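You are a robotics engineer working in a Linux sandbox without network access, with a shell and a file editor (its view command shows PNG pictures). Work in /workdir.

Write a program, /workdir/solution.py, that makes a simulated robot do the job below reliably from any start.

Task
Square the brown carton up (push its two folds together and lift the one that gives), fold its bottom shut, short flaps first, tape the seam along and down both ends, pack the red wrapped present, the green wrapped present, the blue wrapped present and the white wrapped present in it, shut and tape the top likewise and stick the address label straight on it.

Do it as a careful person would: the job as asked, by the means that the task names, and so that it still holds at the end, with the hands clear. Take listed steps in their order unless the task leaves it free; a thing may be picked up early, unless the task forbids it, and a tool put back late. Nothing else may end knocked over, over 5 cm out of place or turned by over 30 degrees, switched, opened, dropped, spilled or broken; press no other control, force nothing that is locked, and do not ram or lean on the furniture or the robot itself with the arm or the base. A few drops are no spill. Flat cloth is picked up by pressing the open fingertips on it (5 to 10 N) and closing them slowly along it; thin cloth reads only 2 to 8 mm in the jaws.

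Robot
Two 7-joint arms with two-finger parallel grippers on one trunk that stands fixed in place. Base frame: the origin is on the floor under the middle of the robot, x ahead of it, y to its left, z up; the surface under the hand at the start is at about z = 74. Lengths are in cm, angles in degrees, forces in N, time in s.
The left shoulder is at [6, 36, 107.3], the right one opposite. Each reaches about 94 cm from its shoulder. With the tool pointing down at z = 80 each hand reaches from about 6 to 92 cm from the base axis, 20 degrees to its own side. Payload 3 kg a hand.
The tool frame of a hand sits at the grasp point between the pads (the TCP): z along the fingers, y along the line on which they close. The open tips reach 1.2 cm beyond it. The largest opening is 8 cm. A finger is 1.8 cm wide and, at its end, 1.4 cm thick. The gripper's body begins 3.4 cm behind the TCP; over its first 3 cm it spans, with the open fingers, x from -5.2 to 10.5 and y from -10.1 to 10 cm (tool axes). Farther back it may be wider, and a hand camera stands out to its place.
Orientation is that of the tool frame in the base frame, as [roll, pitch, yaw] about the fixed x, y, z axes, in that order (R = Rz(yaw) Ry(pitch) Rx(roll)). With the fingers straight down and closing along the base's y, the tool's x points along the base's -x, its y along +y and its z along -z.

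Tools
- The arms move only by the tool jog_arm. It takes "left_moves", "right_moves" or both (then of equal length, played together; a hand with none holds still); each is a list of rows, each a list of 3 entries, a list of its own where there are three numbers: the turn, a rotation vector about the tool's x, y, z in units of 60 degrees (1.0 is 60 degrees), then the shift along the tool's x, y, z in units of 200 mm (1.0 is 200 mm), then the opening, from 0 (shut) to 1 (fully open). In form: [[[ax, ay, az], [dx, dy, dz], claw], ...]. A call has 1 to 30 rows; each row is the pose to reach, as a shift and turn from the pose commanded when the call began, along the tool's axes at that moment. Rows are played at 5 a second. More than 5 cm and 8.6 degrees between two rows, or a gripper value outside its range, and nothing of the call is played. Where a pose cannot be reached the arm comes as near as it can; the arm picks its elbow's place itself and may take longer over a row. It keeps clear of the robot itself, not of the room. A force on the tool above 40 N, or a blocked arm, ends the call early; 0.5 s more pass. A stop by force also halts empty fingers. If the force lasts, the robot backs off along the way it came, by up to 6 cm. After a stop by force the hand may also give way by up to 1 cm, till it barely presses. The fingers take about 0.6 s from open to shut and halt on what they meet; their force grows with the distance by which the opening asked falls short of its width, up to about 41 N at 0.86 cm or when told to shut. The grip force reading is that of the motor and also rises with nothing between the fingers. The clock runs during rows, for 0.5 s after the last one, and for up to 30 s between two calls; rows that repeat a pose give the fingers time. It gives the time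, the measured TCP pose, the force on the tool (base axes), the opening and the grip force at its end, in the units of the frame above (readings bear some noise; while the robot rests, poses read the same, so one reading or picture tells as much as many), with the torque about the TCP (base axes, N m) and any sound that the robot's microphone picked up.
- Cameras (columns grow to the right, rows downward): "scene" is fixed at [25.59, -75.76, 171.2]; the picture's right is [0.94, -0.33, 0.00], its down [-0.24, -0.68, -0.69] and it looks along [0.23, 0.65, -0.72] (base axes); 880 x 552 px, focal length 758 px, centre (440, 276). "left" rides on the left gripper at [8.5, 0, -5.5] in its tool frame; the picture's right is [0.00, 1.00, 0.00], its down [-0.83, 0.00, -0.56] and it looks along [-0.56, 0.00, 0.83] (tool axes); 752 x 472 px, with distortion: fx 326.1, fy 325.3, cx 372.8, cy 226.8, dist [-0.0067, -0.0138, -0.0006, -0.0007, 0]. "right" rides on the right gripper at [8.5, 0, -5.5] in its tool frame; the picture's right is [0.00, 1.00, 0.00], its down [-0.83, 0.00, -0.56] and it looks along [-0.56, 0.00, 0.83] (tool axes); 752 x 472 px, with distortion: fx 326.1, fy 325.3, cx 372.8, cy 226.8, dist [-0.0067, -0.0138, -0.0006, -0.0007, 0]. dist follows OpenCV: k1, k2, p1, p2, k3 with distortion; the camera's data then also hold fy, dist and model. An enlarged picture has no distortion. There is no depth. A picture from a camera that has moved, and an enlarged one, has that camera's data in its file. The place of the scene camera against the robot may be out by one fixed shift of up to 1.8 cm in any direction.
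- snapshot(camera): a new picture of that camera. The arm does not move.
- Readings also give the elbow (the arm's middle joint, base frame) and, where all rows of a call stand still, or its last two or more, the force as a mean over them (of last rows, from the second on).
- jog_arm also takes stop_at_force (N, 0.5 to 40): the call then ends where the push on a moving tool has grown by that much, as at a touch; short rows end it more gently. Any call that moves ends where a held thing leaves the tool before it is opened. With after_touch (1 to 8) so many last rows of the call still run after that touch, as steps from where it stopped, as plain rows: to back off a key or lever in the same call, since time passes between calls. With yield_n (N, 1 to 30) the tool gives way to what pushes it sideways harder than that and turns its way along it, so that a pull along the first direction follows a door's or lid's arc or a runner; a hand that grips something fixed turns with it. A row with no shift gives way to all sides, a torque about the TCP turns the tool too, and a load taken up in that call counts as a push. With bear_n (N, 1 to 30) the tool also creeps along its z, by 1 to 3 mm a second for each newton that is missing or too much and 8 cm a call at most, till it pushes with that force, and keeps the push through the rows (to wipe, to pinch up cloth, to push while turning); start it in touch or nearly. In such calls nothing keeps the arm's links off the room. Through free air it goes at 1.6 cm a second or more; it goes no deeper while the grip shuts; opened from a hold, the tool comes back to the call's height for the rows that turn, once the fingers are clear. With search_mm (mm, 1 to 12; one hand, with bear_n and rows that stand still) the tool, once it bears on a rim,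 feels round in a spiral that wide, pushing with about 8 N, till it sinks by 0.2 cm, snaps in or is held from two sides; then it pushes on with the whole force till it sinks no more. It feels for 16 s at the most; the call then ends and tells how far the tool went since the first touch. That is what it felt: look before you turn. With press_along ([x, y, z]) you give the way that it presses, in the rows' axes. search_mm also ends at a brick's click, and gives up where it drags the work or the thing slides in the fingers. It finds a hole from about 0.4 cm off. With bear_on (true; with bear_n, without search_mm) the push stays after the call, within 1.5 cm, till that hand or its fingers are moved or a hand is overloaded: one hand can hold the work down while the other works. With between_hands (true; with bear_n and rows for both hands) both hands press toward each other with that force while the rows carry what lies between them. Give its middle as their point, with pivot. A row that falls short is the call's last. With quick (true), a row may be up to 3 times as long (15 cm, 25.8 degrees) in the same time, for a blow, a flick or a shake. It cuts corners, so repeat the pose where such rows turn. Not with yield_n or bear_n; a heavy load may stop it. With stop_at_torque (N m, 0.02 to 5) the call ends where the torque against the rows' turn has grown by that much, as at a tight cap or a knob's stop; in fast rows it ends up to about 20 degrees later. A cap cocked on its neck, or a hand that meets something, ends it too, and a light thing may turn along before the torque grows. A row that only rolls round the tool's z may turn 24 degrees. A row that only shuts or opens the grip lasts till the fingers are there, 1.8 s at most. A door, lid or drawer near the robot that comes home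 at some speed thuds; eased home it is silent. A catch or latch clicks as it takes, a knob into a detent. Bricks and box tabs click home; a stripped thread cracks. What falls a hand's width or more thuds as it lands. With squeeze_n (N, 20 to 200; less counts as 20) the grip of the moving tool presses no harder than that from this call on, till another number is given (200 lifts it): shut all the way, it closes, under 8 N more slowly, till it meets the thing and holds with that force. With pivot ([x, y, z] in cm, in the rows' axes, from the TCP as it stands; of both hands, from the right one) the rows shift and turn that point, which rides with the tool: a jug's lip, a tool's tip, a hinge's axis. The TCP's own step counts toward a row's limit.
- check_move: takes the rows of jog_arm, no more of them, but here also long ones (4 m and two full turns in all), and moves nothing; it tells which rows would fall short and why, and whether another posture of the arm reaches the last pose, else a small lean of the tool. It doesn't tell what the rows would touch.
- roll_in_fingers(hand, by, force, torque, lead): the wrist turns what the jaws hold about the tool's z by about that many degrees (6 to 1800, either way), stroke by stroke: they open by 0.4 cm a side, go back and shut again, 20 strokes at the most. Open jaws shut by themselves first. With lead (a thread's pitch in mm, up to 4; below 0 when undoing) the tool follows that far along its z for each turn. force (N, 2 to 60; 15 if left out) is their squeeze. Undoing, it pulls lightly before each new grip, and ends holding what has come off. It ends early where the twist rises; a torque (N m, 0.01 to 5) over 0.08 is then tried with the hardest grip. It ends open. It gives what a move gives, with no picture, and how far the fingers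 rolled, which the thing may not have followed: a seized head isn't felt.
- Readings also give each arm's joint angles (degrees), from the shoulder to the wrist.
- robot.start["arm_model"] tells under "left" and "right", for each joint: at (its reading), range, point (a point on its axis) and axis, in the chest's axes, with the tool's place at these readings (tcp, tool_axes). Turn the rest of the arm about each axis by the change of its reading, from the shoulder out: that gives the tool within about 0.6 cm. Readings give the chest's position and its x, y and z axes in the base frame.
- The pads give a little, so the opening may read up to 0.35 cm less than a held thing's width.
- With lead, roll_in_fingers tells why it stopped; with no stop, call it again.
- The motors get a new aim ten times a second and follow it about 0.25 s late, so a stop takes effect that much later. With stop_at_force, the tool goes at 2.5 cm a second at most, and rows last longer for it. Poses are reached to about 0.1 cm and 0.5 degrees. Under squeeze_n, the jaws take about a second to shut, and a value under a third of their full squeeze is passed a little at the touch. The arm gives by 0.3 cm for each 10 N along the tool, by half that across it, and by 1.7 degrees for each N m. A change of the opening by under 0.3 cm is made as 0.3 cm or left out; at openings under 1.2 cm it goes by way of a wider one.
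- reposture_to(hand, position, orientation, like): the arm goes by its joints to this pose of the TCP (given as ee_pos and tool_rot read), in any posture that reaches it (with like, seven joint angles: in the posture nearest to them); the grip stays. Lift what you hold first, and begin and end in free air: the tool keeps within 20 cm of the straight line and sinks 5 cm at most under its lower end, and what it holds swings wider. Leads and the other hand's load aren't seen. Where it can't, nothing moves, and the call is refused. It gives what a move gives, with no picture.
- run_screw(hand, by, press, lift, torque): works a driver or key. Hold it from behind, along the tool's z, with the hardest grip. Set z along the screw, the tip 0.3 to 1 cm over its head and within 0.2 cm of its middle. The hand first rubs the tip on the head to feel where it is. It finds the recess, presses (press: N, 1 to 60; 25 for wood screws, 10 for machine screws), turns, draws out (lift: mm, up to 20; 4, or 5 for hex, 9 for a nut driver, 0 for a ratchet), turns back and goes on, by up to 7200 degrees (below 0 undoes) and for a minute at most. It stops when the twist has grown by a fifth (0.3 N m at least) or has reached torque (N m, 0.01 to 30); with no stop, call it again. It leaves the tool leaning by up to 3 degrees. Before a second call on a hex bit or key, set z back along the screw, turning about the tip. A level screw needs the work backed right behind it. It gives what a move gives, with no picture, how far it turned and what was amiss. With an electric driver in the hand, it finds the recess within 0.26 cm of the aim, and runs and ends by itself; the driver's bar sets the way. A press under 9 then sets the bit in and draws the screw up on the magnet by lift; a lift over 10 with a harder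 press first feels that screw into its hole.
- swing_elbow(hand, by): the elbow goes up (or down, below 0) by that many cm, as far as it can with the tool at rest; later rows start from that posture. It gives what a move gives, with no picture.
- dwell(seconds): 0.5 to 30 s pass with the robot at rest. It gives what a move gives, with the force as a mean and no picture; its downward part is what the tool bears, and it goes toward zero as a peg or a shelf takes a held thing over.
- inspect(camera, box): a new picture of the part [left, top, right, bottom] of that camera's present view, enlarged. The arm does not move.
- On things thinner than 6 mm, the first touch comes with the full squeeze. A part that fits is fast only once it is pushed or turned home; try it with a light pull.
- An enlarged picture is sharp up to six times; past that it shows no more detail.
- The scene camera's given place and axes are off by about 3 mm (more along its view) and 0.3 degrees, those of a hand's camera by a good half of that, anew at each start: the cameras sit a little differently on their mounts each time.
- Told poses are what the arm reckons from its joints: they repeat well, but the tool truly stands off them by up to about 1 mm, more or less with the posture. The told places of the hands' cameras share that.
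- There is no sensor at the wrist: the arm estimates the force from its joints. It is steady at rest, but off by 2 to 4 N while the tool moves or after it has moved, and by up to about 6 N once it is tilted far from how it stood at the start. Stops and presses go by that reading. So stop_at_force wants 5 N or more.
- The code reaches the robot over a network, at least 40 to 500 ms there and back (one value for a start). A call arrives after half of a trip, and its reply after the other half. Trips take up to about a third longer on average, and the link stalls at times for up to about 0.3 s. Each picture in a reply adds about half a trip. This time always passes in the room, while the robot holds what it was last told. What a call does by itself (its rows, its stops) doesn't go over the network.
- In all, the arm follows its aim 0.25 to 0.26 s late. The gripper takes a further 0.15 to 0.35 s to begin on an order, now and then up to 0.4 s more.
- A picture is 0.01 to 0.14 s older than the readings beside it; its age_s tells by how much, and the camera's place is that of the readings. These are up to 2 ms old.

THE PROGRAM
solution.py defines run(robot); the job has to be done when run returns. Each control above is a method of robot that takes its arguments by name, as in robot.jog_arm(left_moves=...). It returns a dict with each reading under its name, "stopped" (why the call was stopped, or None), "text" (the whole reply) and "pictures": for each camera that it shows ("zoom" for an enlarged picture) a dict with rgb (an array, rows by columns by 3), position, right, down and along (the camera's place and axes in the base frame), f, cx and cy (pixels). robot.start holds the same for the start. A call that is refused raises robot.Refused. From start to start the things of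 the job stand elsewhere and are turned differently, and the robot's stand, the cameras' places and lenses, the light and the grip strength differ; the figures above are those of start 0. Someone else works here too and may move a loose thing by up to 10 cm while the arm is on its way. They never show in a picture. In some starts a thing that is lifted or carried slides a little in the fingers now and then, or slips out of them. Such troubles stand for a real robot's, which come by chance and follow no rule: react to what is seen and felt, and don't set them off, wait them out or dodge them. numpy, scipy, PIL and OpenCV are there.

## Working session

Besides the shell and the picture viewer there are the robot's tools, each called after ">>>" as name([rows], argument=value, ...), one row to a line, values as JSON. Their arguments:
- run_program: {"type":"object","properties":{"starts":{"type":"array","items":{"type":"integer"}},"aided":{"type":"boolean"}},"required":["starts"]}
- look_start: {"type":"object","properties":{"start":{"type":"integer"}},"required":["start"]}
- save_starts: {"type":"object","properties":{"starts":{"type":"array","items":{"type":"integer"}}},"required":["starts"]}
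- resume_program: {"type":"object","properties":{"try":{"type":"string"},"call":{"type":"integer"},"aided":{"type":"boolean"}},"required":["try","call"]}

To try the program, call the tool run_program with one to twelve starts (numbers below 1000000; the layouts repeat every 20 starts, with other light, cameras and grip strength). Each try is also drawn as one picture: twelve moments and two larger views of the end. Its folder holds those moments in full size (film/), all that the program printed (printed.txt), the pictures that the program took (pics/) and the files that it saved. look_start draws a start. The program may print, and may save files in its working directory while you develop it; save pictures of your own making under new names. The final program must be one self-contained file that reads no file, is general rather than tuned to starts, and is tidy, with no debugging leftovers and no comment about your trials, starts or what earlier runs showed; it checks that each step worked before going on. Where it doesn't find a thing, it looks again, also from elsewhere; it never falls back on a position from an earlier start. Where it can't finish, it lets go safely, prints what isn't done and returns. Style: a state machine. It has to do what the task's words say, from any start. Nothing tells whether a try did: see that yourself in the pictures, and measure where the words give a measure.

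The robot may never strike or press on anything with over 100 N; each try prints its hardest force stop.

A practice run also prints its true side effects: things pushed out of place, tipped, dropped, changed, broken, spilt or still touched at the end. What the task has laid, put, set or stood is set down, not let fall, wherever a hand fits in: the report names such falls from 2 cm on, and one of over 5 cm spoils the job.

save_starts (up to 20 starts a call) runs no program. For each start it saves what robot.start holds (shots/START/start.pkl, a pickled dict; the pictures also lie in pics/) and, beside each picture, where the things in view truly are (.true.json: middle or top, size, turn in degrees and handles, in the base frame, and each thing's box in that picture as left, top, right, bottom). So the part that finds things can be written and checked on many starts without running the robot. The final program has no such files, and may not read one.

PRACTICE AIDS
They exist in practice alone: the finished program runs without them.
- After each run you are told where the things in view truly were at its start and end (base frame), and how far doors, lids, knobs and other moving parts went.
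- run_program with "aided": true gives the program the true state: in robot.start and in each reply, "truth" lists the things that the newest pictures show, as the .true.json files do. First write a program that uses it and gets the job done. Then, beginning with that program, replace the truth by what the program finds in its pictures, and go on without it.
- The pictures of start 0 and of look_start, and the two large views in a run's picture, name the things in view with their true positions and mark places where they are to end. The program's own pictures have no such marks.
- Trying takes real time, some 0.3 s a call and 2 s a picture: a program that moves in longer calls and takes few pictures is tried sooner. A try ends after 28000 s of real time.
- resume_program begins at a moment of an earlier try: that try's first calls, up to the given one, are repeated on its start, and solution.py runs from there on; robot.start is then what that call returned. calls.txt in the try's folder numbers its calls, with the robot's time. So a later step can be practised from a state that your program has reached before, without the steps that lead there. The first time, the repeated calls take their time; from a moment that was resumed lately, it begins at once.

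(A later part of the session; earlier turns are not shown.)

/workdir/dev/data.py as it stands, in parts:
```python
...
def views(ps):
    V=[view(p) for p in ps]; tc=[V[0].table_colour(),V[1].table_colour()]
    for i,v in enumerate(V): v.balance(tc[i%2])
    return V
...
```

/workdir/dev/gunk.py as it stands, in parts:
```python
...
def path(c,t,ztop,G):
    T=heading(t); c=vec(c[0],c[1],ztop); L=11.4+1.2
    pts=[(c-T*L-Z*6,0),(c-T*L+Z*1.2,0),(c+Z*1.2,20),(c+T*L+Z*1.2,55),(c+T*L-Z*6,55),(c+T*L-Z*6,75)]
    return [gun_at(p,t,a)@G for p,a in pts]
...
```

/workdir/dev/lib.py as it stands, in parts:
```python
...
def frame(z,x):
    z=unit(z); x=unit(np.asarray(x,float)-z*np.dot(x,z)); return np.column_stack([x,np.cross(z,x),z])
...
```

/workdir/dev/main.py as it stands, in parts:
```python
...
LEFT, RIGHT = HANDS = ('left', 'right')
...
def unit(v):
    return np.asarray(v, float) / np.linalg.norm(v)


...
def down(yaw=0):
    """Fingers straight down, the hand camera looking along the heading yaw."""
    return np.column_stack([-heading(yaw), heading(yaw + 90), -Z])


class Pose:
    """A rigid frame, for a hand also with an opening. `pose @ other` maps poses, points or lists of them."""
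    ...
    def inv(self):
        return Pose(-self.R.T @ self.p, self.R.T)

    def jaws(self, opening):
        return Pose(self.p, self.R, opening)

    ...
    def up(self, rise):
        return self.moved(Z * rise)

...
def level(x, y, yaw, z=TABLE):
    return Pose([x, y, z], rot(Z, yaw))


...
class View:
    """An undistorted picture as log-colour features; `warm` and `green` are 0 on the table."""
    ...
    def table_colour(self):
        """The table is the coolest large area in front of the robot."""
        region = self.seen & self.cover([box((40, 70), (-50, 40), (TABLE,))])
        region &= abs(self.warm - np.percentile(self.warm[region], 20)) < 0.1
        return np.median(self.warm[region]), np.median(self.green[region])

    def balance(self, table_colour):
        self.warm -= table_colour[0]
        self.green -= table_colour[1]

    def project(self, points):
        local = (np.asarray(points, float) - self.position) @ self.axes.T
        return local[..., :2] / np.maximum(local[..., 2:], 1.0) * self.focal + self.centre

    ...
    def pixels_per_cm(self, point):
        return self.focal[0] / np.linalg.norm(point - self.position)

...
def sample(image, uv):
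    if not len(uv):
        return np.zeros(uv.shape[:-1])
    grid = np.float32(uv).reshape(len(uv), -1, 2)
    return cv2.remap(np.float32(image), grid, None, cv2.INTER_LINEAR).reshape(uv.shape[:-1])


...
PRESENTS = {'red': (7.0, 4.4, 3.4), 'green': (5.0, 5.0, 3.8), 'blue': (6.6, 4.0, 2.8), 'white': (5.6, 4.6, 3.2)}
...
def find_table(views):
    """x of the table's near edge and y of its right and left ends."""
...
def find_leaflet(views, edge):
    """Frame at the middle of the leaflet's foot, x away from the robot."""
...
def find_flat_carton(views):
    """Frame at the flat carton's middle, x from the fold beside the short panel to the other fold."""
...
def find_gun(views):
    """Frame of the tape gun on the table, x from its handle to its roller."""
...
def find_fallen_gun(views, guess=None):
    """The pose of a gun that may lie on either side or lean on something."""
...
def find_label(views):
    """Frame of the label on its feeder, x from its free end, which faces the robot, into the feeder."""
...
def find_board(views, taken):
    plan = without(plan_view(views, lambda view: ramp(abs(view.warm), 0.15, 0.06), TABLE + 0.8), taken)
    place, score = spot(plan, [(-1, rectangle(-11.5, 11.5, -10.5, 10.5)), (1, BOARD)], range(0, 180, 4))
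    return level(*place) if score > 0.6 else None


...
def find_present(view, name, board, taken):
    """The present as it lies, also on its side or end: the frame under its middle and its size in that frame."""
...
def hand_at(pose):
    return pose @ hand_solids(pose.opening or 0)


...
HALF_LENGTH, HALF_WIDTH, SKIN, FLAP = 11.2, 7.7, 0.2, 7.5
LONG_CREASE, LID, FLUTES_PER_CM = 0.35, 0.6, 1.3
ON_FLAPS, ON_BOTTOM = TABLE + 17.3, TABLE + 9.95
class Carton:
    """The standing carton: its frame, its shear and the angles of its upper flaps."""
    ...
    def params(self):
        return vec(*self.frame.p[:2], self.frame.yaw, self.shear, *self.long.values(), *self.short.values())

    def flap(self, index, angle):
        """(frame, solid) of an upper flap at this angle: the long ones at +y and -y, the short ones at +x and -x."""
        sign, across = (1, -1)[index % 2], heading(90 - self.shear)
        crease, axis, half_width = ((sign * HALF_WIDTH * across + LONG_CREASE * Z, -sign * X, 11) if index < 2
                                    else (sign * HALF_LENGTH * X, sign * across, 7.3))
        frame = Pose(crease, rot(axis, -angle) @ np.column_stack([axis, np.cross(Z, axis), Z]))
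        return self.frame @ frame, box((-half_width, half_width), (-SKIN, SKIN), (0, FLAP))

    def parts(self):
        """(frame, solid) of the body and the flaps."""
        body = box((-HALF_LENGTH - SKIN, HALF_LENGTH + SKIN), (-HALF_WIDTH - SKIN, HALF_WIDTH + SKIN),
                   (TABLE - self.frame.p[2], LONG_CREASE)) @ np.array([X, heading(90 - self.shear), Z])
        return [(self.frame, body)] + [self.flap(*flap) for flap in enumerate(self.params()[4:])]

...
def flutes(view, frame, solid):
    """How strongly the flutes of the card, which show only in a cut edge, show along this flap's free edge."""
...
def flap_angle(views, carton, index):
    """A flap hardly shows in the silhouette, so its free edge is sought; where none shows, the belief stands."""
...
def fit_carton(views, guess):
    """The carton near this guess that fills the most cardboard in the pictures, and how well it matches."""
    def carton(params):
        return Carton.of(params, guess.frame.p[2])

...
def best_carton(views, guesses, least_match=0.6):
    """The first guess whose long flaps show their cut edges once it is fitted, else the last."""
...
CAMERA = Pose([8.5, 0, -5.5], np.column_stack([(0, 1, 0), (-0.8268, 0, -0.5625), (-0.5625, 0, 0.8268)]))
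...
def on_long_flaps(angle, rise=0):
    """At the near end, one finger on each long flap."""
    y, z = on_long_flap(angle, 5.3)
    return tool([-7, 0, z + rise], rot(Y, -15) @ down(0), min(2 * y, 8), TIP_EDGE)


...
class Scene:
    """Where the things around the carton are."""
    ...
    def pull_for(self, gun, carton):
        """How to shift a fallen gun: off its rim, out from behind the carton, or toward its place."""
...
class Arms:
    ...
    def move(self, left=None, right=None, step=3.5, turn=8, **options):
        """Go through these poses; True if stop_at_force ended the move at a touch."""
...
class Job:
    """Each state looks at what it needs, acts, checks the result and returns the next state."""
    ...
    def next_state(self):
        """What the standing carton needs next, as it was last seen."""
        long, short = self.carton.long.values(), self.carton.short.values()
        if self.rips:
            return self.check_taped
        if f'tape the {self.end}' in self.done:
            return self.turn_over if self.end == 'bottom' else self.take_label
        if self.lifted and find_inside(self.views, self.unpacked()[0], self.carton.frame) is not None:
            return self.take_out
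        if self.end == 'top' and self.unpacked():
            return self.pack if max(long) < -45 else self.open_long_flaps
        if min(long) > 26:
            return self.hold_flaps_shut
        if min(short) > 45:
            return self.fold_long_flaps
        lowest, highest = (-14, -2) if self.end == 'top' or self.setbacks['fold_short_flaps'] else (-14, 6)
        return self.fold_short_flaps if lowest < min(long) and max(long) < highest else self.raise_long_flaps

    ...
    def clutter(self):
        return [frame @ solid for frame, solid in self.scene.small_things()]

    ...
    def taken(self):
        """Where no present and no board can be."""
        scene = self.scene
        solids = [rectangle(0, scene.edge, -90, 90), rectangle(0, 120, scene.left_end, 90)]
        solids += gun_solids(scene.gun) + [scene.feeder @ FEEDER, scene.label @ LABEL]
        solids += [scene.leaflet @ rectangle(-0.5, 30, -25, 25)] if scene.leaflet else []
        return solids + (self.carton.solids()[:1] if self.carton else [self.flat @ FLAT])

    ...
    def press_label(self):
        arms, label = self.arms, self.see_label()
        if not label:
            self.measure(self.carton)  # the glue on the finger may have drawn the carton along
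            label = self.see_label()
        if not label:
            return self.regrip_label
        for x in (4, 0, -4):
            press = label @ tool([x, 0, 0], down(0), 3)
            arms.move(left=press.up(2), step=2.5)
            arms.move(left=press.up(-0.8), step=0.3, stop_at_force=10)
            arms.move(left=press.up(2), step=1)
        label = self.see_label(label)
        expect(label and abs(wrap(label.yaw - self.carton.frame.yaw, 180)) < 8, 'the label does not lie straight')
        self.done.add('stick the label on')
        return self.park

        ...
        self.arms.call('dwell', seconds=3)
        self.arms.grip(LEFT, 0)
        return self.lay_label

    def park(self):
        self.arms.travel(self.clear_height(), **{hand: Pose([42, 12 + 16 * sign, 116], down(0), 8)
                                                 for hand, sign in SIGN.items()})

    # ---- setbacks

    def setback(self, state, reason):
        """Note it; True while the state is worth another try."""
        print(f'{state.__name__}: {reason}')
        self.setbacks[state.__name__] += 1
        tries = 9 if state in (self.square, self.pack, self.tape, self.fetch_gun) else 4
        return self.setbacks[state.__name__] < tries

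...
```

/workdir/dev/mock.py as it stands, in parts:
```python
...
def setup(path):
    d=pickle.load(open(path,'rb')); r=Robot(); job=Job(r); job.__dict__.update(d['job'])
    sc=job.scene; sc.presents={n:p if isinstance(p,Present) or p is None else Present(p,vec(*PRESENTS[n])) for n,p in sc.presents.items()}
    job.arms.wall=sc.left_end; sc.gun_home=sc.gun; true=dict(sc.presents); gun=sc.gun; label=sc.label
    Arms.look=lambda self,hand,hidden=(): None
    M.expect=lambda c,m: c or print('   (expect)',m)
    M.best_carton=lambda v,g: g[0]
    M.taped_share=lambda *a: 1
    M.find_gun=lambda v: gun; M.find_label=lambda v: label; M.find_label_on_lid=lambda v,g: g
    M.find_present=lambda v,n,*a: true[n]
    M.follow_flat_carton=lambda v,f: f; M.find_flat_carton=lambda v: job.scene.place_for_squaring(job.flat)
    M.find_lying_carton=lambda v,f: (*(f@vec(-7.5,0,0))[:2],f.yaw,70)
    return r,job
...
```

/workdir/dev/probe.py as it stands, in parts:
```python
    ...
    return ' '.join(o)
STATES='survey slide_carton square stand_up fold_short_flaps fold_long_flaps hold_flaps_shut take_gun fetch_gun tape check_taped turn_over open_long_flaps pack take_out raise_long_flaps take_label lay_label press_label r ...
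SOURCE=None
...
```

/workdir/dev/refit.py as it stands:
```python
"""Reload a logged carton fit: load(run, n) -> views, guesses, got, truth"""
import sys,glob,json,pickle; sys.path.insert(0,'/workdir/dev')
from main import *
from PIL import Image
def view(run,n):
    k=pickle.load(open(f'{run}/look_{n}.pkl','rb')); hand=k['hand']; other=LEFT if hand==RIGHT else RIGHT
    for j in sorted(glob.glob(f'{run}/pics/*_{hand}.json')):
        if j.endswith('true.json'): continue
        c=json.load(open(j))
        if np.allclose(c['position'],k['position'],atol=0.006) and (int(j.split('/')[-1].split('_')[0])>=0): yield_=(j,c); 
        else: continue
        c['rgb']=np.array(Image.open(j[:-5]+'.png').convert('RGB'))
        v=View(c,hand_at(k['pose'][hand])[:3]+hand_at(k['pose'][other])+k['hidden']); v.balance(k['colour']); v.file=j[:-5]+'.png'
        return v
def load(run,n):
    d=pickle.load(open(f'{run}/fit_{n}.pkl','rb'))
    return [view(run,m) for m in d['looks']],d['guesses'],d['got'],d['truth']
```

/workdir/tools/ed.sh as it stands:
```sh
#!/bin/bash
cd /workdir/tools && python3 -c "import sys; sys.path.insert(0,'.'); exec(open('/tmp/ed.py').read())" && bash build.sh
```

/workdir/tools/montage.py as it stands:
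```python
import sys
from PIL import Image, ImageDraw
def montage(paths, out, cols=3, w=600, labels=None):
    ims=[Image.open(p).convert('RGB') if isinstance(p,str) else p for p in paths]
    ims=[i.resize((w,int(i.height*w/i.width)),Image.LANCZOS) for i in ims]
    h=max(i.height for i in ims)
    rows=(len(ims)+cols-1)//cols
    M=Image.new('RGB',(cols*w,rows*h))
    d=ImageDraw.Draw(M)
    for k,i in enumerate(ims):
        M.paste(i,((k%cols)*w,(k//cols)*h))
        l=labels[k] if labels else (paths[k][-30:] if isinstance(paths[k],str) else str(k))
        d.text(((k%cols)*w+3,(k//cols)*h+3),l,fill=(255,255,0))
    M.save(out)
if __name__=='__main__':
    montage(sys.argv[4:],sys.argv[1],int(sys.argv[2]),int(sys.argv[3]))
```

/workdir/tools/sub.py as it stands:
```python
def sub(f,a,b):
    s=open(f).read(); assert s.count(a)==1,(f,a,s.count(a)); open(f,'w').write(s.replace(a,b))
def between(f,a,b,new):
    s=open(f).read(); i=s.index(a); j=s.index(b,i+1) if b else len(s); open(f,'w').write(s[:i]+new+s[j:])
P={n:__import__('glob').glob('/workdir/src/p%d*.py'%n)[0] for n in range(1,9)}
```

```bash
cd /workdir; python3 tools/montage.py view/m.png 3 620 runs/081_start300/pics/147_right.png runs/081_start300/pics/154_right.png runs/081_start300/pics/159_right.png runs/081_start307/pics/153_right.png runs/081_start307/pics/165_right.png runs/081_start307/pics/178_right.png; cat src/p4*.py
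```

```text
# ---------------------------------------------------------------- the carton
# Its frame lies in the middle of the upper short creases, x along the long walls. Flap angles count inward
# from upright. Side +1 is the long flap at +y, end +1 the short flap at +x.

HALF_LENGTH, HALF_WIDTH, SKIN, FLAP = 11.2, 7.7, 0.2, 7.5
LONG_CREASE, LID, FLUTES_PER_CM = 0.35, 0.6, 1.3
ON_FLAPS, ON_BOTTOM = TABLE + 17.3, TABLE + 9.95


class Carton:
    """The standing carton: its frame, its shear and the angles of its upper flaps."""

    def __init__(self, frame, shear=0, long=(0, 0), short=(0, 0)):
        self.frame, self.shear = frame, shear
        self.long, self.short = dict(zip((1, -1), long)), dict(zip((1, -1), short))

    @classmethod
    def of(cls, params, z):
        return cls(level(*params[:3], z), params[3], params[4:6], params[6:8])

    def params(self):
        return vec(*self.frame.p[:2], self.frame.yaw, self.shear, *self.long.values(), *self.short.values())

    def flap(self, index, angle):
        """(frame, solid) of an upper flap at this angle: the long ones at +y and -y, the short ones at +x and -x."""
        sign, across = (1, -1)[index % 2], heading(90 - self.shear)
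        crease, axis, half_width = ((sign * HALF_WIDTH * across + LONG_CREASE * Z, -sign * X, 11) if index < 2
                                    else (sign * HALF_LENGTH * X, sign * across, 7.3))
        frame = Pose(crease, rot(axis, -angle) @ np.column_stack([axis, np.cross(Z, axis), Z]))
        return self.frame @ frame, box((-half_width, half_width), (-SKIN, SKIN), (0, FLAP))

    def parts(self):
        """(frame, solid) of the body and the flaps."""
        body = box((-HALF_LENGTH - SKIN, HALF_LENGTH + SKIN), (-HALF_WIDTH - SKIN, HALF_WIDTH + SKIN),
                   (TABLE - self.frame.p[2], LONG_CREASE)) @ np.array([X, heading(90 - self.shear), Z])
        return [(self.frame, body)] + [self.flap(*flap) for flap in enumerate(self.params()[4:])]

    def solids(self):
        return [frame @ solid for frame, solid in self.parts()]

    def between_short_flaps(self, y):
        """The x of the middle of the gap between the short flaps."""
        return FLAP * (sin(self.short[-1]) - sin(self.short[1])) / 2 + y * sin(np.clip(self.shear, -3, 3))

    def placed(self, frame):
        return Carton(frame, self.shear, self.long.values(), self.short.values())


def flutes(view, frame, solid):
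    """How strongly the flutes of the card, which show only in a cut edge, show along this flap's free edge."""
    if unit(frame.inv() @ view.position - FLAP * Z)[2] < 0.1:
        return 0
    x = np.linspace(-1, 1, 4)[:, None] * (solid[-1, 0] - 2.8) + np.linspace(-2.3, 2.3, 47)
    light = sample(view.light, view.project(frame @ (x[..., None] * X + FLAP * Z)))
    light = (light - light.mean(1, keepdims=True)) * np.hanning(47)
    finer, at, coarser = (abs(np.mean(light * np.exp(2j * np.pi * x * (FLUTES_PER_CM + detuning)), 1))
                          for detuning in (0.45, 0, -0.45))
    return np.median(4 * at - 2 * (finer + coarser))


def flap_angle(views, carton, index):
    """A flap hardly shows in the silhouette, so its free edge is sought; where none shows, the belief stands."""
    belief = carton.params()[4 + index]
    angles = np.arange(-80 if index < 2 else -12, 15 if belief < -45 else 80, 1.5)
    if index >= 2 and min(carton.long.values()) > 26:
        return belief
    scores = [sum(flutes(view, *carton.flap(index, angle)) for view in views) for angle in angles]
    return angles[np.argmax(scores)] if max(scores) > (0.05 if belief > 75 else 0.02) else belief


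def fit_carton(views, guess):
    """The carton near this guess that fills the most cardboard in the pictures, and how well it matches."""
    def carton(params):
        return Carton.of(params, guess.frame.p[2])

    def fitted(params, spread):
        return fit(views, cardboard, lambda p: carton(p).solids(), params, spread)
    params, _ = fitted(guess.params(), (3, 3, 8, 0, 0, 0, 0, 0))
    for _ in range(3):
        outlined, match = fitted(params, (0.5, 0.5, 2, 4, 6, 6, 6, 6))
        params = np.r_[outlined[:4], [flap_angle(views, carton(outlined), index) for index in range(4)]]
        if abs(params - outlined).max() < 8:
            break
    return carton(params), match


def taped_share(views, frame):
    """How much of the seam shows the tape, which is warmer in colour than the card on either side of it."""
    points = frame @ box(np.arange(-10, 10.1, 1), (-5, -0.7, 0.7, 5), (LID,)).reshape(-1, 4, 3)
    taped = []
    for view in views:
        warm = sample(view.warm, view.project(points))
        taped.append(warm[:, 1:3].min(1) - warm[:, ::3].mean(1) > 0.25)
    return np.mean(np.any(taped, 0))


def find_inside(views, name, frame):
    """About where in the carton's frame a present shows inside it, None if it does not."""
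    grid, points = box(np.arange(-44, 45) / 4, np.arange(-30, 31) / 4, (-5,)).reshape(89, 61, 3), []
    for view in views:
        paper = sample(wrapping(view, name), view.project(frame @ grid)) > 0
        points += list(grid[cv2.erode(np.uint8(paper), np.ones((5, 5)), borderValue=0) > 0])
    return np.mean(points, 0) if len(points) > 20 else None


def best_carton(views, guesses, least_match=0.6):
    """The first guess whose long flaps show their cut edges once it is fitted, else the last."""
    for guess in guesses:
        carton, match = fit_carton(views, guess)
        if sum(flutes(view, *flap) for view in views for flap in carton.parts()[1:3]) > 0.1:
            break
    return carton if match > least_match else None


def lying_solid(x, y, yaw, corner):
    """The carton as a tube on its front wall, opened to this corner angle; x, y is that wall's middle."""
    lean = 2 * HALF_WIDTH * vec(cos(corner), 0, sin(corner))
    wall = box((-HALF_LENGTH - 0.1, HALF_LENGTH + 0.1), (-12.5, 12.5), (0,))
    return level(x, y, yaw) @ np.vstack([wall, wall + lean + 2 * SKIN * Z])


def find_lying_carton(views, flat):
    """(x, y, yaw, corner angle) of the opened tube that was this flat carton."""
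    start = (*(flat @ vec(-7.5, 0, 0))[:2], flat.yaw, 65)
    params, match = fit(views, cardboard, lambda p: [lying_solid(*p)], start, (3, 3, 8, 12))
    return params if match > 0.6 and params[3] > 35 else None
```

View /workdir/view/m.png

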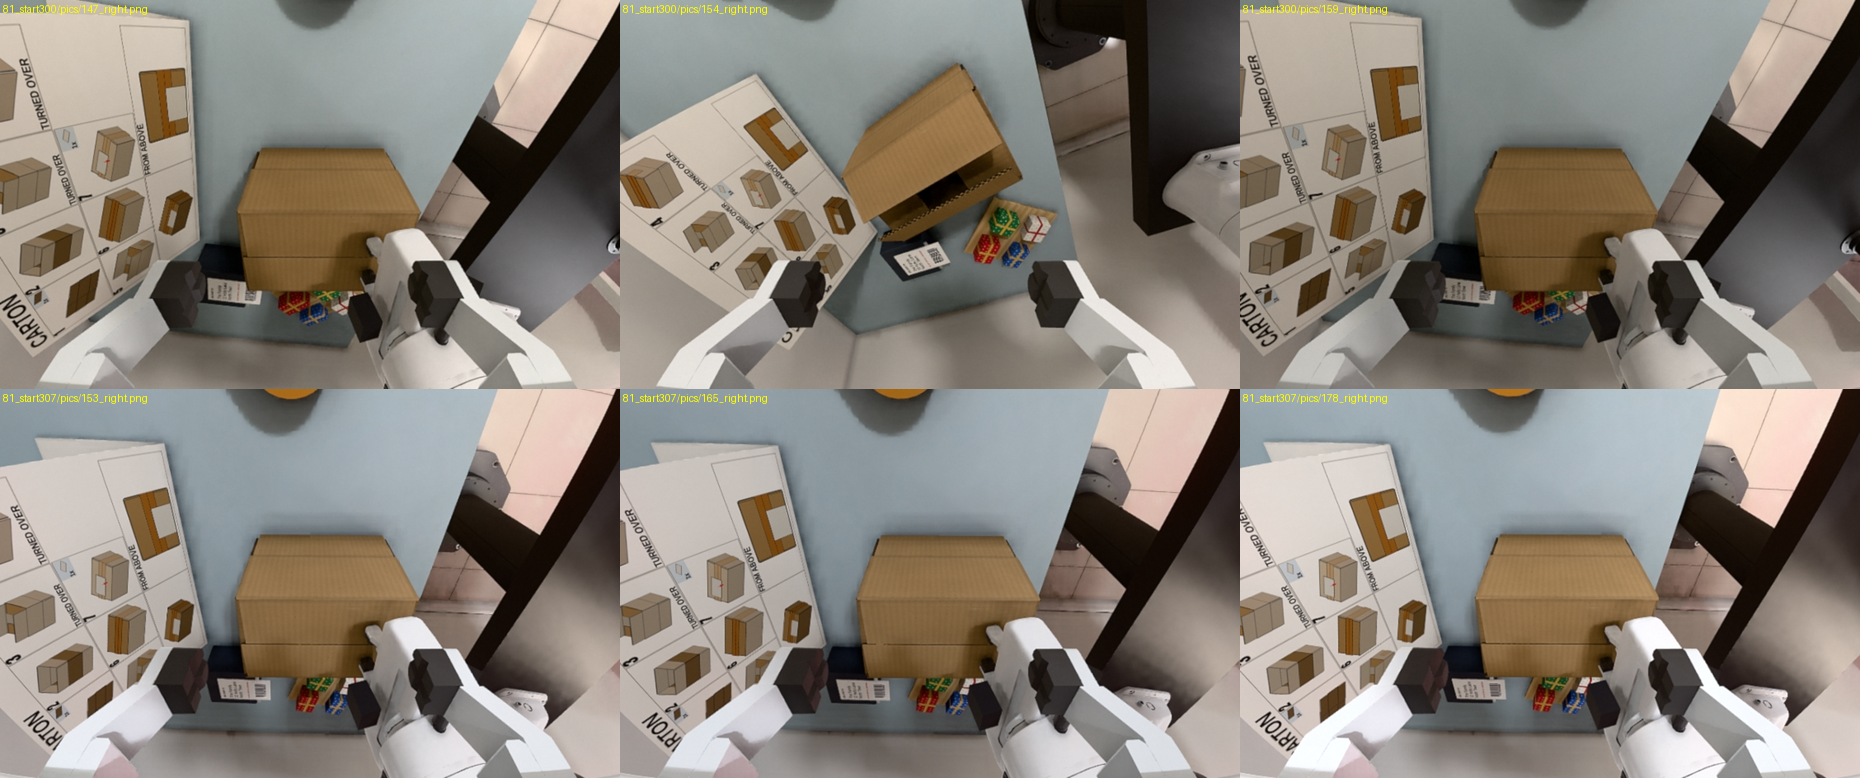

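```bash
cd /workdir; cat > dev/plain.py <<'EOF'
"""Views from a run without the probe: pic(run, n, hand, other=None, hidden=())."""
import sys,glob,json,pickle; sys.path.insert(0,'/workdir/dev')
from main import *
from PIL import Image
def data(run,n,hand):
    f=f'{run}/pics/{n:03d}_{hand}'; c=json.load(open(f+'.json')); c['rgb']=np.array(Image.open(f+'.png').convert('RGB')); return c
def hand_pose(c):
    R=np.column_stack([c['right'],c['down'],c['along']]); u,_,v=np.linalg.svd(R)
    return (Pose(c['position'],u@v)@CAMERA.inv()).jaws(8)
COL={}
def pic(run,n,hand,other=None,hidden=()):
    c=data(run,n,hand); v=View(c,hand_at(hand_pose(c))[:3]+(hand_at(other) if other else [])+list(hidden))
    if (run,hand) not in COL:
        f=sorted(glob.glob(f'{run}/pics/*_{hand}.json'))[1]; m=int(f.split('/')[-1][:3]); c0=data(run,m,hand)
        o=LEFT if hand==RIGHT else RIGHT; c1=data(run,m+(1 if hand==LEFT else -1),o)
        COL[run,hand]=View(c0,hand_at(hand_pose(c0))[:3]+hand_at(hand_pose(c1))).table_colour()
    v.balance(COL[run,hand]); return v
def pair(run,n,hidden=()):
    l,r=hand_pose(data(run,n,LEFT)),hand_pose(data(run,n+1,RIGHT))
    return [pic(run,n,LEFT,r,hidden),pic(run,n+1,RIGHT,l,hidden)]
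def survey(run):
    job=Job.__new__(Job); job.scene=Scene(); job.carton=None; scene=job.scene; views=pair(run,2)
    scene.edge, scene.right_end, scene.left_end = find_table(views)
    scene.leaflet = find_leaflet(views, scene.edge); scene.gun = scene.gun_home = find_gun(views)
    scene.label = scene.feeder = find_label(views); job.flat = find_flat_carton(views)
    scene.board = find_board(views, job.taken())
    scene.presents = {name: find_present(views[-2], name, scene.board, job.taken()) for name in PRESENTS}
    return job
EOF
cat > /tmp/t.py <<'EOF'
from plain import *
for run,ns in (('/workdir/runs/081_start300',(147,159,197,427)),('/workdir/runs/081_start307',(153,165,178,422))):
    job=survey(run)
    for n in ns:
        hp=hand_pose(data(run,n,RIGHT)); f=hp@Pose([2,-20,20],down(90),8).inv(); frame=level(*f.p[:2],f.yaw,ON_FLAPS if f.p[2]>88 else ON_BOTTOM)
        v=pic(run,n,RIGHT,frame@on_long_flaps(90,-0.4),job.clutter())
        c,m=fit_carton([v],Carton(frame,2,(90,90),(90,90)))
        print(run[-3:],n,np.round(c.params()-np.r_[frame.p[:2],frame.yaw,0,0,0,0,0],1),round(m,2))
        c=Carton(c.frame,c.shear,(90,90),(90,90)); angles=np.arange(-80,80,1.5)
        for i in (0,1):
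            s=[flutes(v,*c.flap(i,a)) for a in angles]; print('   ',i,angles[np.argmax(s)],round(max(s),3))
EOF
cd dev && python3 /tmp/t.py 2>&1 || PYTHONPATH=$PYTHONPATH:/workdir/dev python3 /tmp/t.py
```

```text
Traceback (most recent call last):
  File "/tmp/t.py", line 1, in <module>
    from plain import *
ModuleNotFoundError: No module named 'plain'
300 147 [-0.3  0.4 -3.   1.4 50.5 90.  90.  90. ] 0.86
    0 50.5 0.055
    1 -6.5 0.008
300 159 [ 0.1  0.4 -3.3  1.6 90.  90.  90.  90. ] 0.9
    0 79.0 0.014
    1 -6.5 0.002
300 197 [-0.1  0.3 -2.9  1.6 90.  90.  90.  90. ] 0.95
    0 40.0 0.014
    1 -6.5 0.01
300 427 [-0.1  0.  -0.7 -1.2 90.1 88.9 90.  90. ] 0.85
    0 77.5 0.008
    1 32.5 0
307 153 [-0.2 -0.1 -0.8  3.3 90.  90.  90.  90. ] 0.76
    0 32.5 0.045
    1 13.0 0.004
307 165 [-0.3 -0.1 -0.8  3.  34.  90.  90.  90. ] 0.71
    0 34.0 0.068
    1 13.0 0.007
307 178 [-0.2 -0.2 -0.8  3.2 90.  90.  90.  90. ] 0.77
    0 35.5 0.034
    1 -41.0 0.0
307 422 [-0.3 -0.3 -0.9 -1.5 90.  89.3 90.  90. ] 0.85
    0 79.0 0.007
    1 32.5 0
```

```bash
cd /workdir; cat src/p2*.py; sed -n 1,60p src/p3*.py
```

```text
# ---------------------------------------------------------------- pictures

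MAP_RES = 3
MAP_X, MAP_Y = np.arange(10, 115, 1 / MAP_RES), np.arange(-85, 75, 1 / MAP_RES)


def ramp(value, zero, width):
    return np.clip((value - zero) / width, -1, 1)


class View:
    """An undistorted picture as log-colour features; `warm` and `green` are 0 on the table."""

    def __init__(self, picture, blockers=()):
        self.position = np.array(picture['position'], float)
        self.axes = np.array([picture[k] for k in ('right', 'down', 'along')], float)
        self.focal = vec(picture['f'], picture.get('fy', picture['f']))
        self.centre = vec(picture['cx'], picture['cy'])
        matrix = np.vstack([np.c_[np.diag(self.focal), self.centre], Z])
        dist = np.array(picture.get('dist', np.zeros(5)), float)
        rgb = cv2.undistort(np.asarray(picture['rgb'], np.float32) + 6, matrix, dist)
        self.shape = rgb.shape[:2]
        self.seen = cv2.erode((rgb.min(-1) > 5.9).astype(np.uint8), np.ones((5, 5))) > 0
        self.hide(blockers)
        r, g, b = np.log(np.maximum(cv2.GaussianBlur(rgb, (0, 0), 0.8), 6)).transpose(2, 0, 1)
        self.warm, self.green, self.light = r - b, g - (r + b) / 2, (r + g + b) / 3

    def hide(self, solids, margin=0.25):
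        self.seen &= ~self.cover([solid + margin * np.sign(solid - solid.mean(0)) for solid in solids])

    def table_colour(self):
        """The table is the coolest large area in front of the robot."""
        region = self.seen & self.cover([box((40, 70), (-50, 40), (TABLE,))])
        region &= abs(self.warm - np.percentile(self.warm[region], 20)) < 0.1
        return np.median(self.warm[region]), np.median(self.green[region])

    def balance(self, table_colour):
        self.warm -= table_colour[0]
        self.green -= table_colour[1]

    def project(self, points):
        local = (np.asarray(points, float) - self.position) @ self.axes.T
        return local[..., :2] / np.maximum(local[..., 2:], 1.0) * self.focal + self.centre

    def paint(self, image, solid, value):
        """Fill in this convex solid on an image of the view, which may be smaller than the picture."""
        if ((solid - self.position) @ self.axes[2]).max() > 1:
            corners = np.clip((self.project(solid) + 0.5) * len(image) / self.shape[0] - 0.5, -3000, 3000)
            cv2.fillConvexPoly(image, cv2.convexHull(np.int32(corners * 8)), value, shift=3)

    def cover(self, solids, shrink=1):
        """Mask of the pixels that these convex solids fill."""
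        mask = np.zeros((self.shape[0] // shrink, self.shape[1] // shrink), np.uint8)
        for solid in solids:
            self.paint(mask, solid, 1)
        return mask > 0

    def pixels_per_cm(self, point):
        return self.focal[0] / np.linalg.norm(point - self.position)

    def outline(self, solids):
        """Samples of the silhouette: two vertex numbers, the share between them, the outward normal."""
        samples, first = [], 0
        for solid in solids:
            uv = self.project(solid)
            hull = cv2.convexHull(np.float32(uv), returnPoints=False).ravel()
            for a, b in zip(hull, np.roll(hull, -1)):
                length = np.linalg.norm(uv[b] - uv[a])
                if 2 < length < 3000:
                    normal = (uv[b] - uv[a])[::-1] * (1, -1) / length
                    count = int(length // 5) + 1
                    samples += [(first + a, first + b, (k + 0.5) / count, *normal) for k in range(count)]
            first += len(solid)
        samples = np.array(samples).reshape(-1, 5)
        uv, normals = self.outline_pixels(samples, solids), samples[:, 3:]
        free = np.float32(self.seen & ~self.cover(solids))
        keep = (sample(free, uv + 2.5 * normals) > 0.9) & (sample(np.float32(self.seen), uv - 2.5 * normals) > 0.9)
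        return samples[keep]

    def outline_pixels(self, samples, solids):
        uv = self.project(np.concatenate(solids))
        a, b, share = samples[:, 0].astype(int), samples[:, 1].astype(int), samples[:, 2:3]
        return uv[a] * (1 - share) + uv[b] * share


def sample(image, uv):
    if not len(uv):
        return np.zeros(uv.shape[:-1])
    grid = np.float32(uv).reshape(len(uv), -1, 2)
    return cv2.remap(np.float32(image), grid, None, cv2.INTER_LINEAR).reshape(uv.shape[:-1])


def plan_view(views, evidence, z):
    """The views' mean evidence on the level plane at height z, 0 where none sees it."""
    grid = np.stack(np.meshgrid(MAP_X, MAP_Y, [z], indexing='ij'), -1)[:, :, 0]
    total, weight = 0, 0
    for view in views:
        uv = view.project(grid)
        total = total + sample(evidence(view) * view.seen, uv)
        weight = weight + sample(view.seen, uv)
    return np.float32(total / np.maximum(weight, 1))


def spot(plan, patches, yaws):
    """Best (x, y, yaw) and score for a pattern of (weight, polygon) patches on a plan view."""
    reach = int(MAP_RES * max(np.hypot(*polygon[:, :2].T).max() for _, polygon in patches)) + 1
    padded = cv2.copyMakeBorder(plan, reach, reach, reach, reach, cv2.BORDER_CONSTANT, value=0)
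    best = (None, -np.inf)
    for yaw in yaws:
        pattern = np.zeros((2 * reach + 1,) * 2, np.float32)
        for weight, polygon in patches:
            corners = (polygon @ rot(Z, yaw).T)[:, 1::-1] * MAP_RES + reach
            cv2.fillConvexPoly(pattern, cv2.convexHull(np.int32(corners * 8)), weight, shift=3)
        _, score, _, (j, i) = cv2.minMaxLoc(cv2.matchTemplate(padded, pattern / abs(pattern).sum(), cv2.TM_CCORR))
        if score > best[1]:
            best = (vec(MAP_X[i], MAP_Y[j], yaw), score)
    return best


def fit(views, evidence, model, start, spread, rough=True):
    """Fit model(params) -> convex solids to the evidence (+1 on the thing, -1 beside it).

    Returns the parameters and the share of the silhouette that lies on an edge of the evidence.
    """
    start, spread = np.array(start, float), np.array(spread, float)
    maps = [np.float32(evidence(view) * view.seen) for view in views]
    params, free = start.copy(), np.flatnonzero(spread)
    if rough:
        small = [cv2.resize(m, (m.shape[1] // 2, m.shape[0] // 2), interpolation=cv2.INTER_AREA) for m in maps]

        def overlap(p):
            solids = model(p)
            area = sum(m[view.cover(solids, 2)].sum() for view, m in zip(views, small))
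            return area - 5 * np.sum(((p - start)[free] / spread[free]) ** 2)
        params, _ = climb(overlap, start, spread)
    for reach in (8, 6, 4, 4):
        solids = model(params)
        nudged = [model(params + 0.01 * np.diag(spread)[i]) for i in free]
        slopes, offsets, total = [], [], 0
        for view, image in zip(views, maps):
            samples = view.outline(solids)
            uv, normals = view.outline_pixels(samples, solids), samples[:, 3:]
            offset, found = edge_offsets(image, uv, normals, reach)
            moves = [((view.outline_pixels(samples, other) - uv) * normals).sum(1) / 0.01 for other in nudged]
            slopes.append(np.transpose(moves)[found])
            offsets.append(offset[found])
            total += len(samples)
        slopes, offsets = np.concatenate(slopes), np.concatenate(offsets)
        step, pull = np.zeros(len(free)), (start - params)[free] / spread[free]
        for width in (reach, reach / 2, reach / 3):
            weights = 0.1 / (1 + ((offsets - slopes @ step) / width) ** 2) ** 2
            step = np.linalg.solve(slopes.T * weights @ slopes + np.eye(len(free)), slopes.T * weights @ offsets + pull)
        params[free] += step * spread[free]
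    return params, np.sum(abs(offsets - slopes @ step) < 3.5) / max(total, 20)


def edge_offsets(image, uv, normals, reach):
    """How far along each normal the evidence drops, and whether it does so within reach."""
    along = np.arange(-reach - 3, reach + 3.1, 0.5)
    profile = sample(image, uv[:, None] + along[:, None] * normals[:, None])
    sums = np.cumsum(np.c_[np.zeros(len(uv)), profile], 1)
    middles = np.arange(6, len(along) - 6)
    drop = (sums[:, middles] - sums[:, middles - 6] - sums[:, middles + 7] + sums[:, middles + 1]) / 6
    best = np.argmax(drop - 0.02 * abs(along[middles]), 1)
    near = np.clip(drop - 0.7 * drop[np.arange(len(uv)), best][:, None], 0, None)
    near *= abs(middles - middles[best][:, None]) <= 3
    return near @ along[middles] / np.maximum(near.sum(1), 1e-6), drop.max(1, initial=0) > 0.9


# ---------------------------------------------------------------- the things: shapes, colours, finding them

PRESENTS = {'red': (7.0, 4.4, 3.4), 'green': (5.0, 5.0, 3.8), 'blue': (6.6, 4.0, 2.8), 'white': (5.6, 4.6, 3.2)}
Present = namedtuple('Present', 'frame size')
BOARD = box((-9.5, 9.5), (-8.5, 8.5), (0, 0.8))
LABEL_Z = TABLE + 7.5
LABEL = box((-5.7, 5.7), (-3.8, 3.8), (0,))
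UNDER_LABEL = box((-5.7, -3.3), (-3.8, 3.8), (-7.5, 0.5))
FEEDER = box((-3.3, 8.5), (-6, 6), (-7.5, 0))
LEAFLET_LEAN = 20
GUN_Z = TABLE + 2.9
GUN_HUB = drum(3.6, 0.87, 3.63, (2.45,))
GUN_HANDLE = box((-15.3, -2.4), (-2.87, -0.69), (-1.55, 1.55))
GUN_ROLL = drum(3.6, 0.87, 5.4, (-2.9, 2.6))
GUN_NOSE = box((7.5, 15.4), (-6.4, -1.5), (-2.9, 2.6))
GUN_PLATE = np.array([(x, y, -2.75) for x, y in ((-3.6, -2.9), (-3.6, 2.45), (6.5, 2.35), (15, -4.9), (14.3, -6))])
GUN_ROLLER, GUN_TAIL = vec(14.15, -5.15, 0), vec(-15.3, -1.77, 0)
CORNERS = box((-1, 1), (-1, 1), (-1, 1))
FLAT = box((-18.3, 18.3), (-12.5, 12.5), (0.1, 1.0))


def rectangle(x0, x1, y0, y1):
    return box((x0, x1), (y0, y1), (0,))


def shade(view):
    """Log brightness against the table's."""
    table = view.seen & (abs(view.warm) < 0.08) & (view.light > np.percentile(view.light, 25))
    return view.light - np.median(view.light[table if table.sum() > 500 else view.seen])


def cardboard(view):
    return ramp(view.warm, 0.5, 0.2)


def red_plastic(view):
    return ramp(-view.green, 0.2, 0.2)


def off_table(view):
    return np.maximum(ramp(abs(view.warm), 0.15, 0.06), ramp(-shade(view), 1.2, 0.2))


def wrapping(view, name):
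    """Evidence for a present's paper; its ribbon counts as background."""
    if name == 'red':
        mask = (view.green < -0.2) & (view.warm > 0.6)
    elif name == 'green':
        mask = view.green - 0.35 * np.maximum(view.warm, 0) > 0.3
    elif name == 'blue':
        mask = (view.warm < -0.45) & (shade(view) > -1.3 + 0.8 * (view.warm + 0.6)) & (view.green < 0.5)
    else:
        dark = np.maximum(-shade(view), 0)
        mask = (view.warm > 0.1) & (view.warm < 0.45 + 0.3 * dark) & (abs(view.green) < 0.15) & (dark < 1.1)
    return 2 * cv2.GaussianBlur(np.float32(mask), (0, 0), 1) - 1


def without(plan, solids):
```

```bash
cd /workdir; cat > /tmp/t.py <<'EOF'
import sys; sys.path.insert(0,'/workdir/dev')
from plain import *
import refit, random
def seg(view,frame,solid):
    if unit(frame.inv() @ view.position - FLAP * Z)[2] < 0.1: return np.zeros((3,4))
    x = np.linspace(-1, 1, 4)[:, None] * (solid[-1, 0] - 2.8) + np.linspace(-2.3, 2.3, 47)
    uv=view.project(frame @ (x[..., None] * X + FLAP * Z))
    light = sample(view.light, uv)
    light = (light - light.mean(1, keepdims=True)) * np.hanning(47)
    finer, at, coarser = (abs(np.mean(light * np.exp(2j * np.pi * x * (FLUTES_PER_CM + detuning)), 1)) for detuning in (0.45, 0, -0.45))
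    return np.array([4*at-2*(finer+coarser), sample(view.green,uv).std(1), sample(view.warm,uv).std(1)])
np.set_printoptions(precision=3,suppress=True,linewidth=200)
for run,n,a in (('/workdir/runs/081_start300',147,50.5),('/workdir/runs/081_start307',165,34),('/workdir/runs/081_start307',153,32.5)):
    job=survey(run)
    hp=hand_pose(data(run,n,RIGHT)); f=hp@Pose([2,-20,20],down(90),8).inv(); frame=level(*f.p[:2],f.yaw,ON_FLAPS if f.p[2]>88 else ON_BOTTOM)
    v=pic(run,n,RIGHT,frame@on_long_flaps(90,-0.4),job.clutter())
    c,m=fit_carton([v],Carton(frame,2,(90,90),(90,90)))
    print(seg(v,*c.flap(0,a)).ravel())
fits=sorted(glob.glob('/workdir/runs/080*/fit_*.pkl')+glob.glob('/workdir/runs/07[5-9]*/fit_*.pkl')); random.seed(1); random.shuffle(fits); G=[]
for f in fits[:150]:
    run=f.rsplit('/',1)[0]; n=int(f.split('_')[-1][:-4])
    try: views,guesses,got,T=refit.load(run,n)
    except Exception as e: continue
    if any(v is None for v in views): continue
    for i in range(4):
        a=got.params()[4+i]
        if a>78 or (i>1 and min(got.long.values())>26): continue
        for v in views:
            s=seg(v,*got.flap(i,a)); G+= [s[:,k] for k in range(4) if s[0,k]>0.02]
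G=np.array(G); print(len(G)); print(np.percentile(G,[5,50,90,95,99,100],axis=0))
EOF
python3 /tmp/t.py
```

```text
[-0.041  0.093  0.098  0.018  0.037  0.384  0.178  0.008  0.183  0.529  0.188  0.063]
[-0.008  0.124  0.136  0.011  0.04   0.25   0.062  0.051  0.069  0.771  0.561  0.029]
[-0.015  0.084  0.066  0.025  0.027  0.188  0.083  0.054  0.029  0.737  0.504  0.03 ]
1981
[[0.025 0.005 0.02 ]
 [0.085 0.028 0.103]
 [0.397 0.08  0.275]
 [0.46  0.096 0.312]
 [0.555 0.131 0.483]
 [0.682 0.557 1.118]]
```

```bash
cd /workdir; cat >> /tmp/t.py <<'EOF'
for a,b in ((0.15,1.5),(0.12,1.2),(0.2,1)): print(a,b,np.mean(G[:,2]<a+b*G[:,0]))
EOF
python3 /tmp/t.py | tail -3
```

```text
0.15 1.5 0.9434628975265018
0.12 1.2 0.9141847551741544
0.2 1 0.9520444220090863
```

```bash
cd /workdir; cat > /tmp/t.py <<'EOF'
import sys; sys.path.insert(0,'/workdir/dev')
from plain import *
import refit, random
np.set_printoptions(precision=3,suppress=True,linewidth=200)
fits=sorted(glob.glob('/workdir/runs/080*/fit_*.pkl')+glob.glob('/workdir/runs/07[0-9]*/fit_*.pkl')); random.seed(1); random.shuffle(fits); G=[]; H=[]
for f in fits:
    d=pickle.load(open(f,'rb')); got=d['got']
    if min(got.long.values())<26: continue
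    run=f.rsplit('/',1)[0]; n=int(f.split('_')[-1][:-4])
    try: views,guesses,got,T=refit.load(run,n)
    except Exception as e: continue
    if any(v is None for v in views): continue
    for i in range(2):
        a=got.params()[4+i]
        if a<70: G.append([flutes(v,*got.flap(i,a)) for v in views][-1-i if len(views)>1 else 0])
        else: H.append(max(sum(flutes(v,*got.flap(i,b)) for v in views) for b in np.arange(-80,70,1.5)))
    if len(G)>250: break
print(len(G),np.percentile(G,[0,1,5,25,50,90]));print(len(H),np.percentile(H,[50,90,95,99,100]))
EOF
python3 /tmp/t.py
```

```text
104 [0.062 0.076 0.087 0.138 0.174 0.244]
284 [0.006 0.015 0.019 0.029 0.033]
```

```bash
cd /workdir; cat > /tmp/ed.py <<'EOF'
from sub import *
sub(P[4],'''    light = sample(view.light, view.project(frame @ (x[..., None] * X + FLAP * Z)))
    light = (light - light.mean(1, keepdims=True)) * np.hanning(47)
''','''    edge = view.project(frame @ (x[..., None] * X + FLAP * Z))
    light = sample(view.light, edge)
    light = (light - light.mean(1, keepdims=True)) * np.hanning(47)
''')
sub(P[4],'''    return np.median(4 * at - 2 * (finer + coarser))
''','''    strength = 4 * at - 2 * (finer + coarser)
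    plain = sample(view.warm, edge).std(1) < 0.25 + strength  # unlike the dots of a wrapping paper
    return np.median(strength * plain)
''')
sub(P[2],'''    def pixels_per_cm(self, point):
        return self.focal[0] / np.linalg.norm(point - self.position)

''','')
sub(P[8],'''        if self.rips:
            return self.check_taped
''','''        if 'stick the label on' in self.done:
            return None
        if self.rips:
            return self.check_taped
''')
between(P[8],'    def park(self):','    # ---- setbacks','''    def stand_clear(self):
        self.arms.move(left=self.arms.aim[LEFT].up(10))

''')
sub(P[8],'return self.park','return self.stand_clear')
EOF
cat tools/sub.py | head -30; cp dev/main.py dev/main_prev.py; tools/ed.sh; grep -n "stand_clear" -B2 -A4 src/p8*.py | tail -20; sed -i 's/regrip_label park/regrip_label stand_clear/' dev/probe.py; sed -i 's/M.best_carton=lambda v,g: g\[0\]/M.best_carton=lambda v,g,m=0: g[0]/' dev/mock.py
cat > /tmp/t.py <<'EOF'
import sys; sys.path.insert(0,'/workdir/dev')
from plain import *
import refit, random, main_prev as OLD
np.set_printoptions(precision=1,suppress=True,linewidth=200)
fits=sorted(glob.glob('/workdir/runs/080*/fit_*.pkl')+glob.glob('/workdir/runs/07[5-9]*/fit_*.pkl')); random.seed(1); random.shuffle(fits); k=0
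for f in fits[:330]:
    run=f.rsplit('/',1)[0]; n=int(f.split('_')[-1][:-4])
    try: views,guesses,got,T=refit.load(run,n)
    except Exception as e: continue
    if any(v is None for v in views): continue
    k+=1; e='bottom' if got.frame.p[2]>88 else 'top'
    a=np.array([flap_angle(views,got,i) for i in range(4)]); b=np.array([OLD.flap_angle(views,got,i) for i in range(4)])
    fl=[sum(F(view, *flap) for view in views for flap in got.parts()[1:3]) for F in (flutes,OLD.flutes)]
    if abs(a-b).max()>3 or (fl[0]>0.1)!=(fl[1]>0.1): print(f[-28:],a,b,[T.get(f'brown carton {w} {e} flap',{}).get('now',999) for w in('front','back','left','right')],np.round(fl,2).tolist())
print(k)
EOF
python3 /tmp/t.py
```

```text
def sub(f,a,b):
    s=open(f).read(); assert s.count(a)==1,(f,a,s.count(a)); open(f,'w').write(s.replace(a,b))
def between(f,a,b,new):
    s=open(f).read(); i=s.index(a); j=s.index(b,i+1) if b else len(s); open(f,'w').write(s[:i]+new+s[j:])
P={n:__import__('glob').glob('/workdir/src/p%d*.py'%n)[0] for n in range(1,9)}
798-        expect(label and abs(wrap(label.yaw - self.carton.frame.yaw, 180)) < 8, 'the label does not lie straight')
799-        self.done.add('stick the label on')
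800:        return self.stand_clear
801-
802-    def regrip_label(self):
803-        """A label that is not on the carton may cling to a finger: let it hang straight and shut the jaws on it."""
804-        self.regrips += 1
--
810-        return self.lay_label
811-
812:    def stand_clear(self):
813-        self.arms.move(left=self.arms.aim[LEFT].up(10))
814-
815-    # ---- setbacks
816-
uns/080_start275/fit_273.pkl [-2.  -9.5 61.5 61.5] [-6.5 -9.5 61.5 61.5] [-7.6, -6.0, 61.0, 60.3] [0.27, 0.27]
uns/080_start271/fit_287.pkl [-71.   76.    6.   -1.5] [-71.   76.    6.   -1.5] [-69.3, -69.0, -0.3, 0.9] [0.1, 0.14]
uns/080_start269/fit_338.pkl [-66.5 -65.    4.5  -1.5] [ 67.  -65.    4.5  -1.5] [-65.0, -64.3, -0.7, 1.2] [0.07, 0.11]
uns/080_start271/fit_257.pkl [-69.5  77.5   6.   -1.5] [-69.5  77.5   6.   -1.5] [-67.2, -66.8, -0.3, 0.9] [0.1, 0.15]
316
```

```bash
cd /workdir; cat > /tmp/t.py <<'EOF'
import sys,time; sys.path.insert(0,'/workdir/dev')
from plain import *
np.set_printoptions(precision=1,suppress=True,linewidth=200)
run='/workdir/runs/081_start311'; job=survey(run); n=175
hp=hand_pose(data(run,n,RIGHT)); f=hp@Pose([2,-20,20],down(90),8).inv(); frame=level(*f.p[:2],f.yaw,ON_FLAPS)
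job.carton=best_carton([pic(run,n,RIGHT,frame@on_long_flaps(90,-0.4),job.clutter())],[Carton(frame,2,(90,90),(90,90))]); print(job.carton.params())
job.scene.gun=None
views=[pic(run,n,RIGHT,None,job.clutter()) for n in (227,241,255)]
gun=find_fallen_gun(views); print(gun.p,gun.R.T)
pickle.dump((job.scene,job.flat,job.carton,gun),open('/workdir/dev/case311.pkl','wb'))
print(job.scene.gun_home.p,job.scene.gun_home.yaw,job.scene.leaflet.p,job.scene.leaflet.yaw,job.scene.pull_for(gun,job.carton))
EOF
python3 /tmp/t.py; sed -n 178,192p runs/081_start311/calls.txt | tr '\n' ';'; grep -n "def hand_at" -B22 -A6 src/p3*.py
```

```text
[ 50.9 -12.1  21.6   2.1  90.1  90.   90.   90. ]
[ 62.  -19.7  79.4] [[-0.8 -0.4  0.4]
 [-0.3 -0.4 -0.9]
 [ 0.5 -0.8  0.2]]
[ 55.5 -43.   76.9] 4.442151858960282 [ 76.  -12.7  74. ] 8.0 [ 4.2 -6.8  0. ]
178 310.4 s jog_arm;179 313.5 s jog_arm;180 315.4 s jog_arm;181 318.3 s jog_arm;182 319.5 s jog_arm;183 322.2 s jog_arm;184 324.1 s jog_arm;185 325.0 s jog_arm;186 325.1 s snapshot;187 325.2 s snapshot;188 327.2 s jog_arm;189 328.6 s jog_arm;190 330.3 s jog_arm;191 330.3 s snapshot;192 331.3 s swing_elbow;261-            starts = (*middle[:2], 0) + box((-0.7, 0, 0.7), (-0.7, 0, 0.7), range(0, 180, 15))
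262-            for start in sorted(starts, key=match)[-3:]:
263-                place, score = climb(match, start, (0.4, 0.4, 8))
264-                tries.append((score, Present(foot(place), lying)))
265-            score, present = max(tries, key=lambda result: result[0])
266-            if score > 0.66:
267-                break
268-        if score > 0.45:
269-            return present
270-        plan = without(plan, [drum(*blob[:2], 3, (0,))])
271-    return None
272-
273-
274-def hand_solids(opening):
275-    """Convex pieces of a gripper in its tool frame: fingers, body, box, camera, wrist."""
276-    half = opening / 2
277-    finger = np.vstack([box((-0.9, 0.9), (half, half + 1.4), (1.2,)), box((-1, 1), (half, half + 2.9), (-3.4,))])
278-    camera = np.array([(x, y, z) for x, z in ((7.5, -6.1), (9.3, -4.9), (10.9, -6.9), (9, -9)) for y in (-1.6, 1.6)])
279-    return [finger, finger * (1, -1, 1), box((-1.9, 1.9), (-10.1, 10.1), (-10.5, -3.4)),
280-            box((-5.4, -1.9), (-3, 3), (-8.3, -4.3)), camera, drum(0, 0, 4.4, (-29.5, -11))]
281-
282-
283:def hand_at(pose):
284-    return pose @ hand_solids(pose.opening or 0)
```

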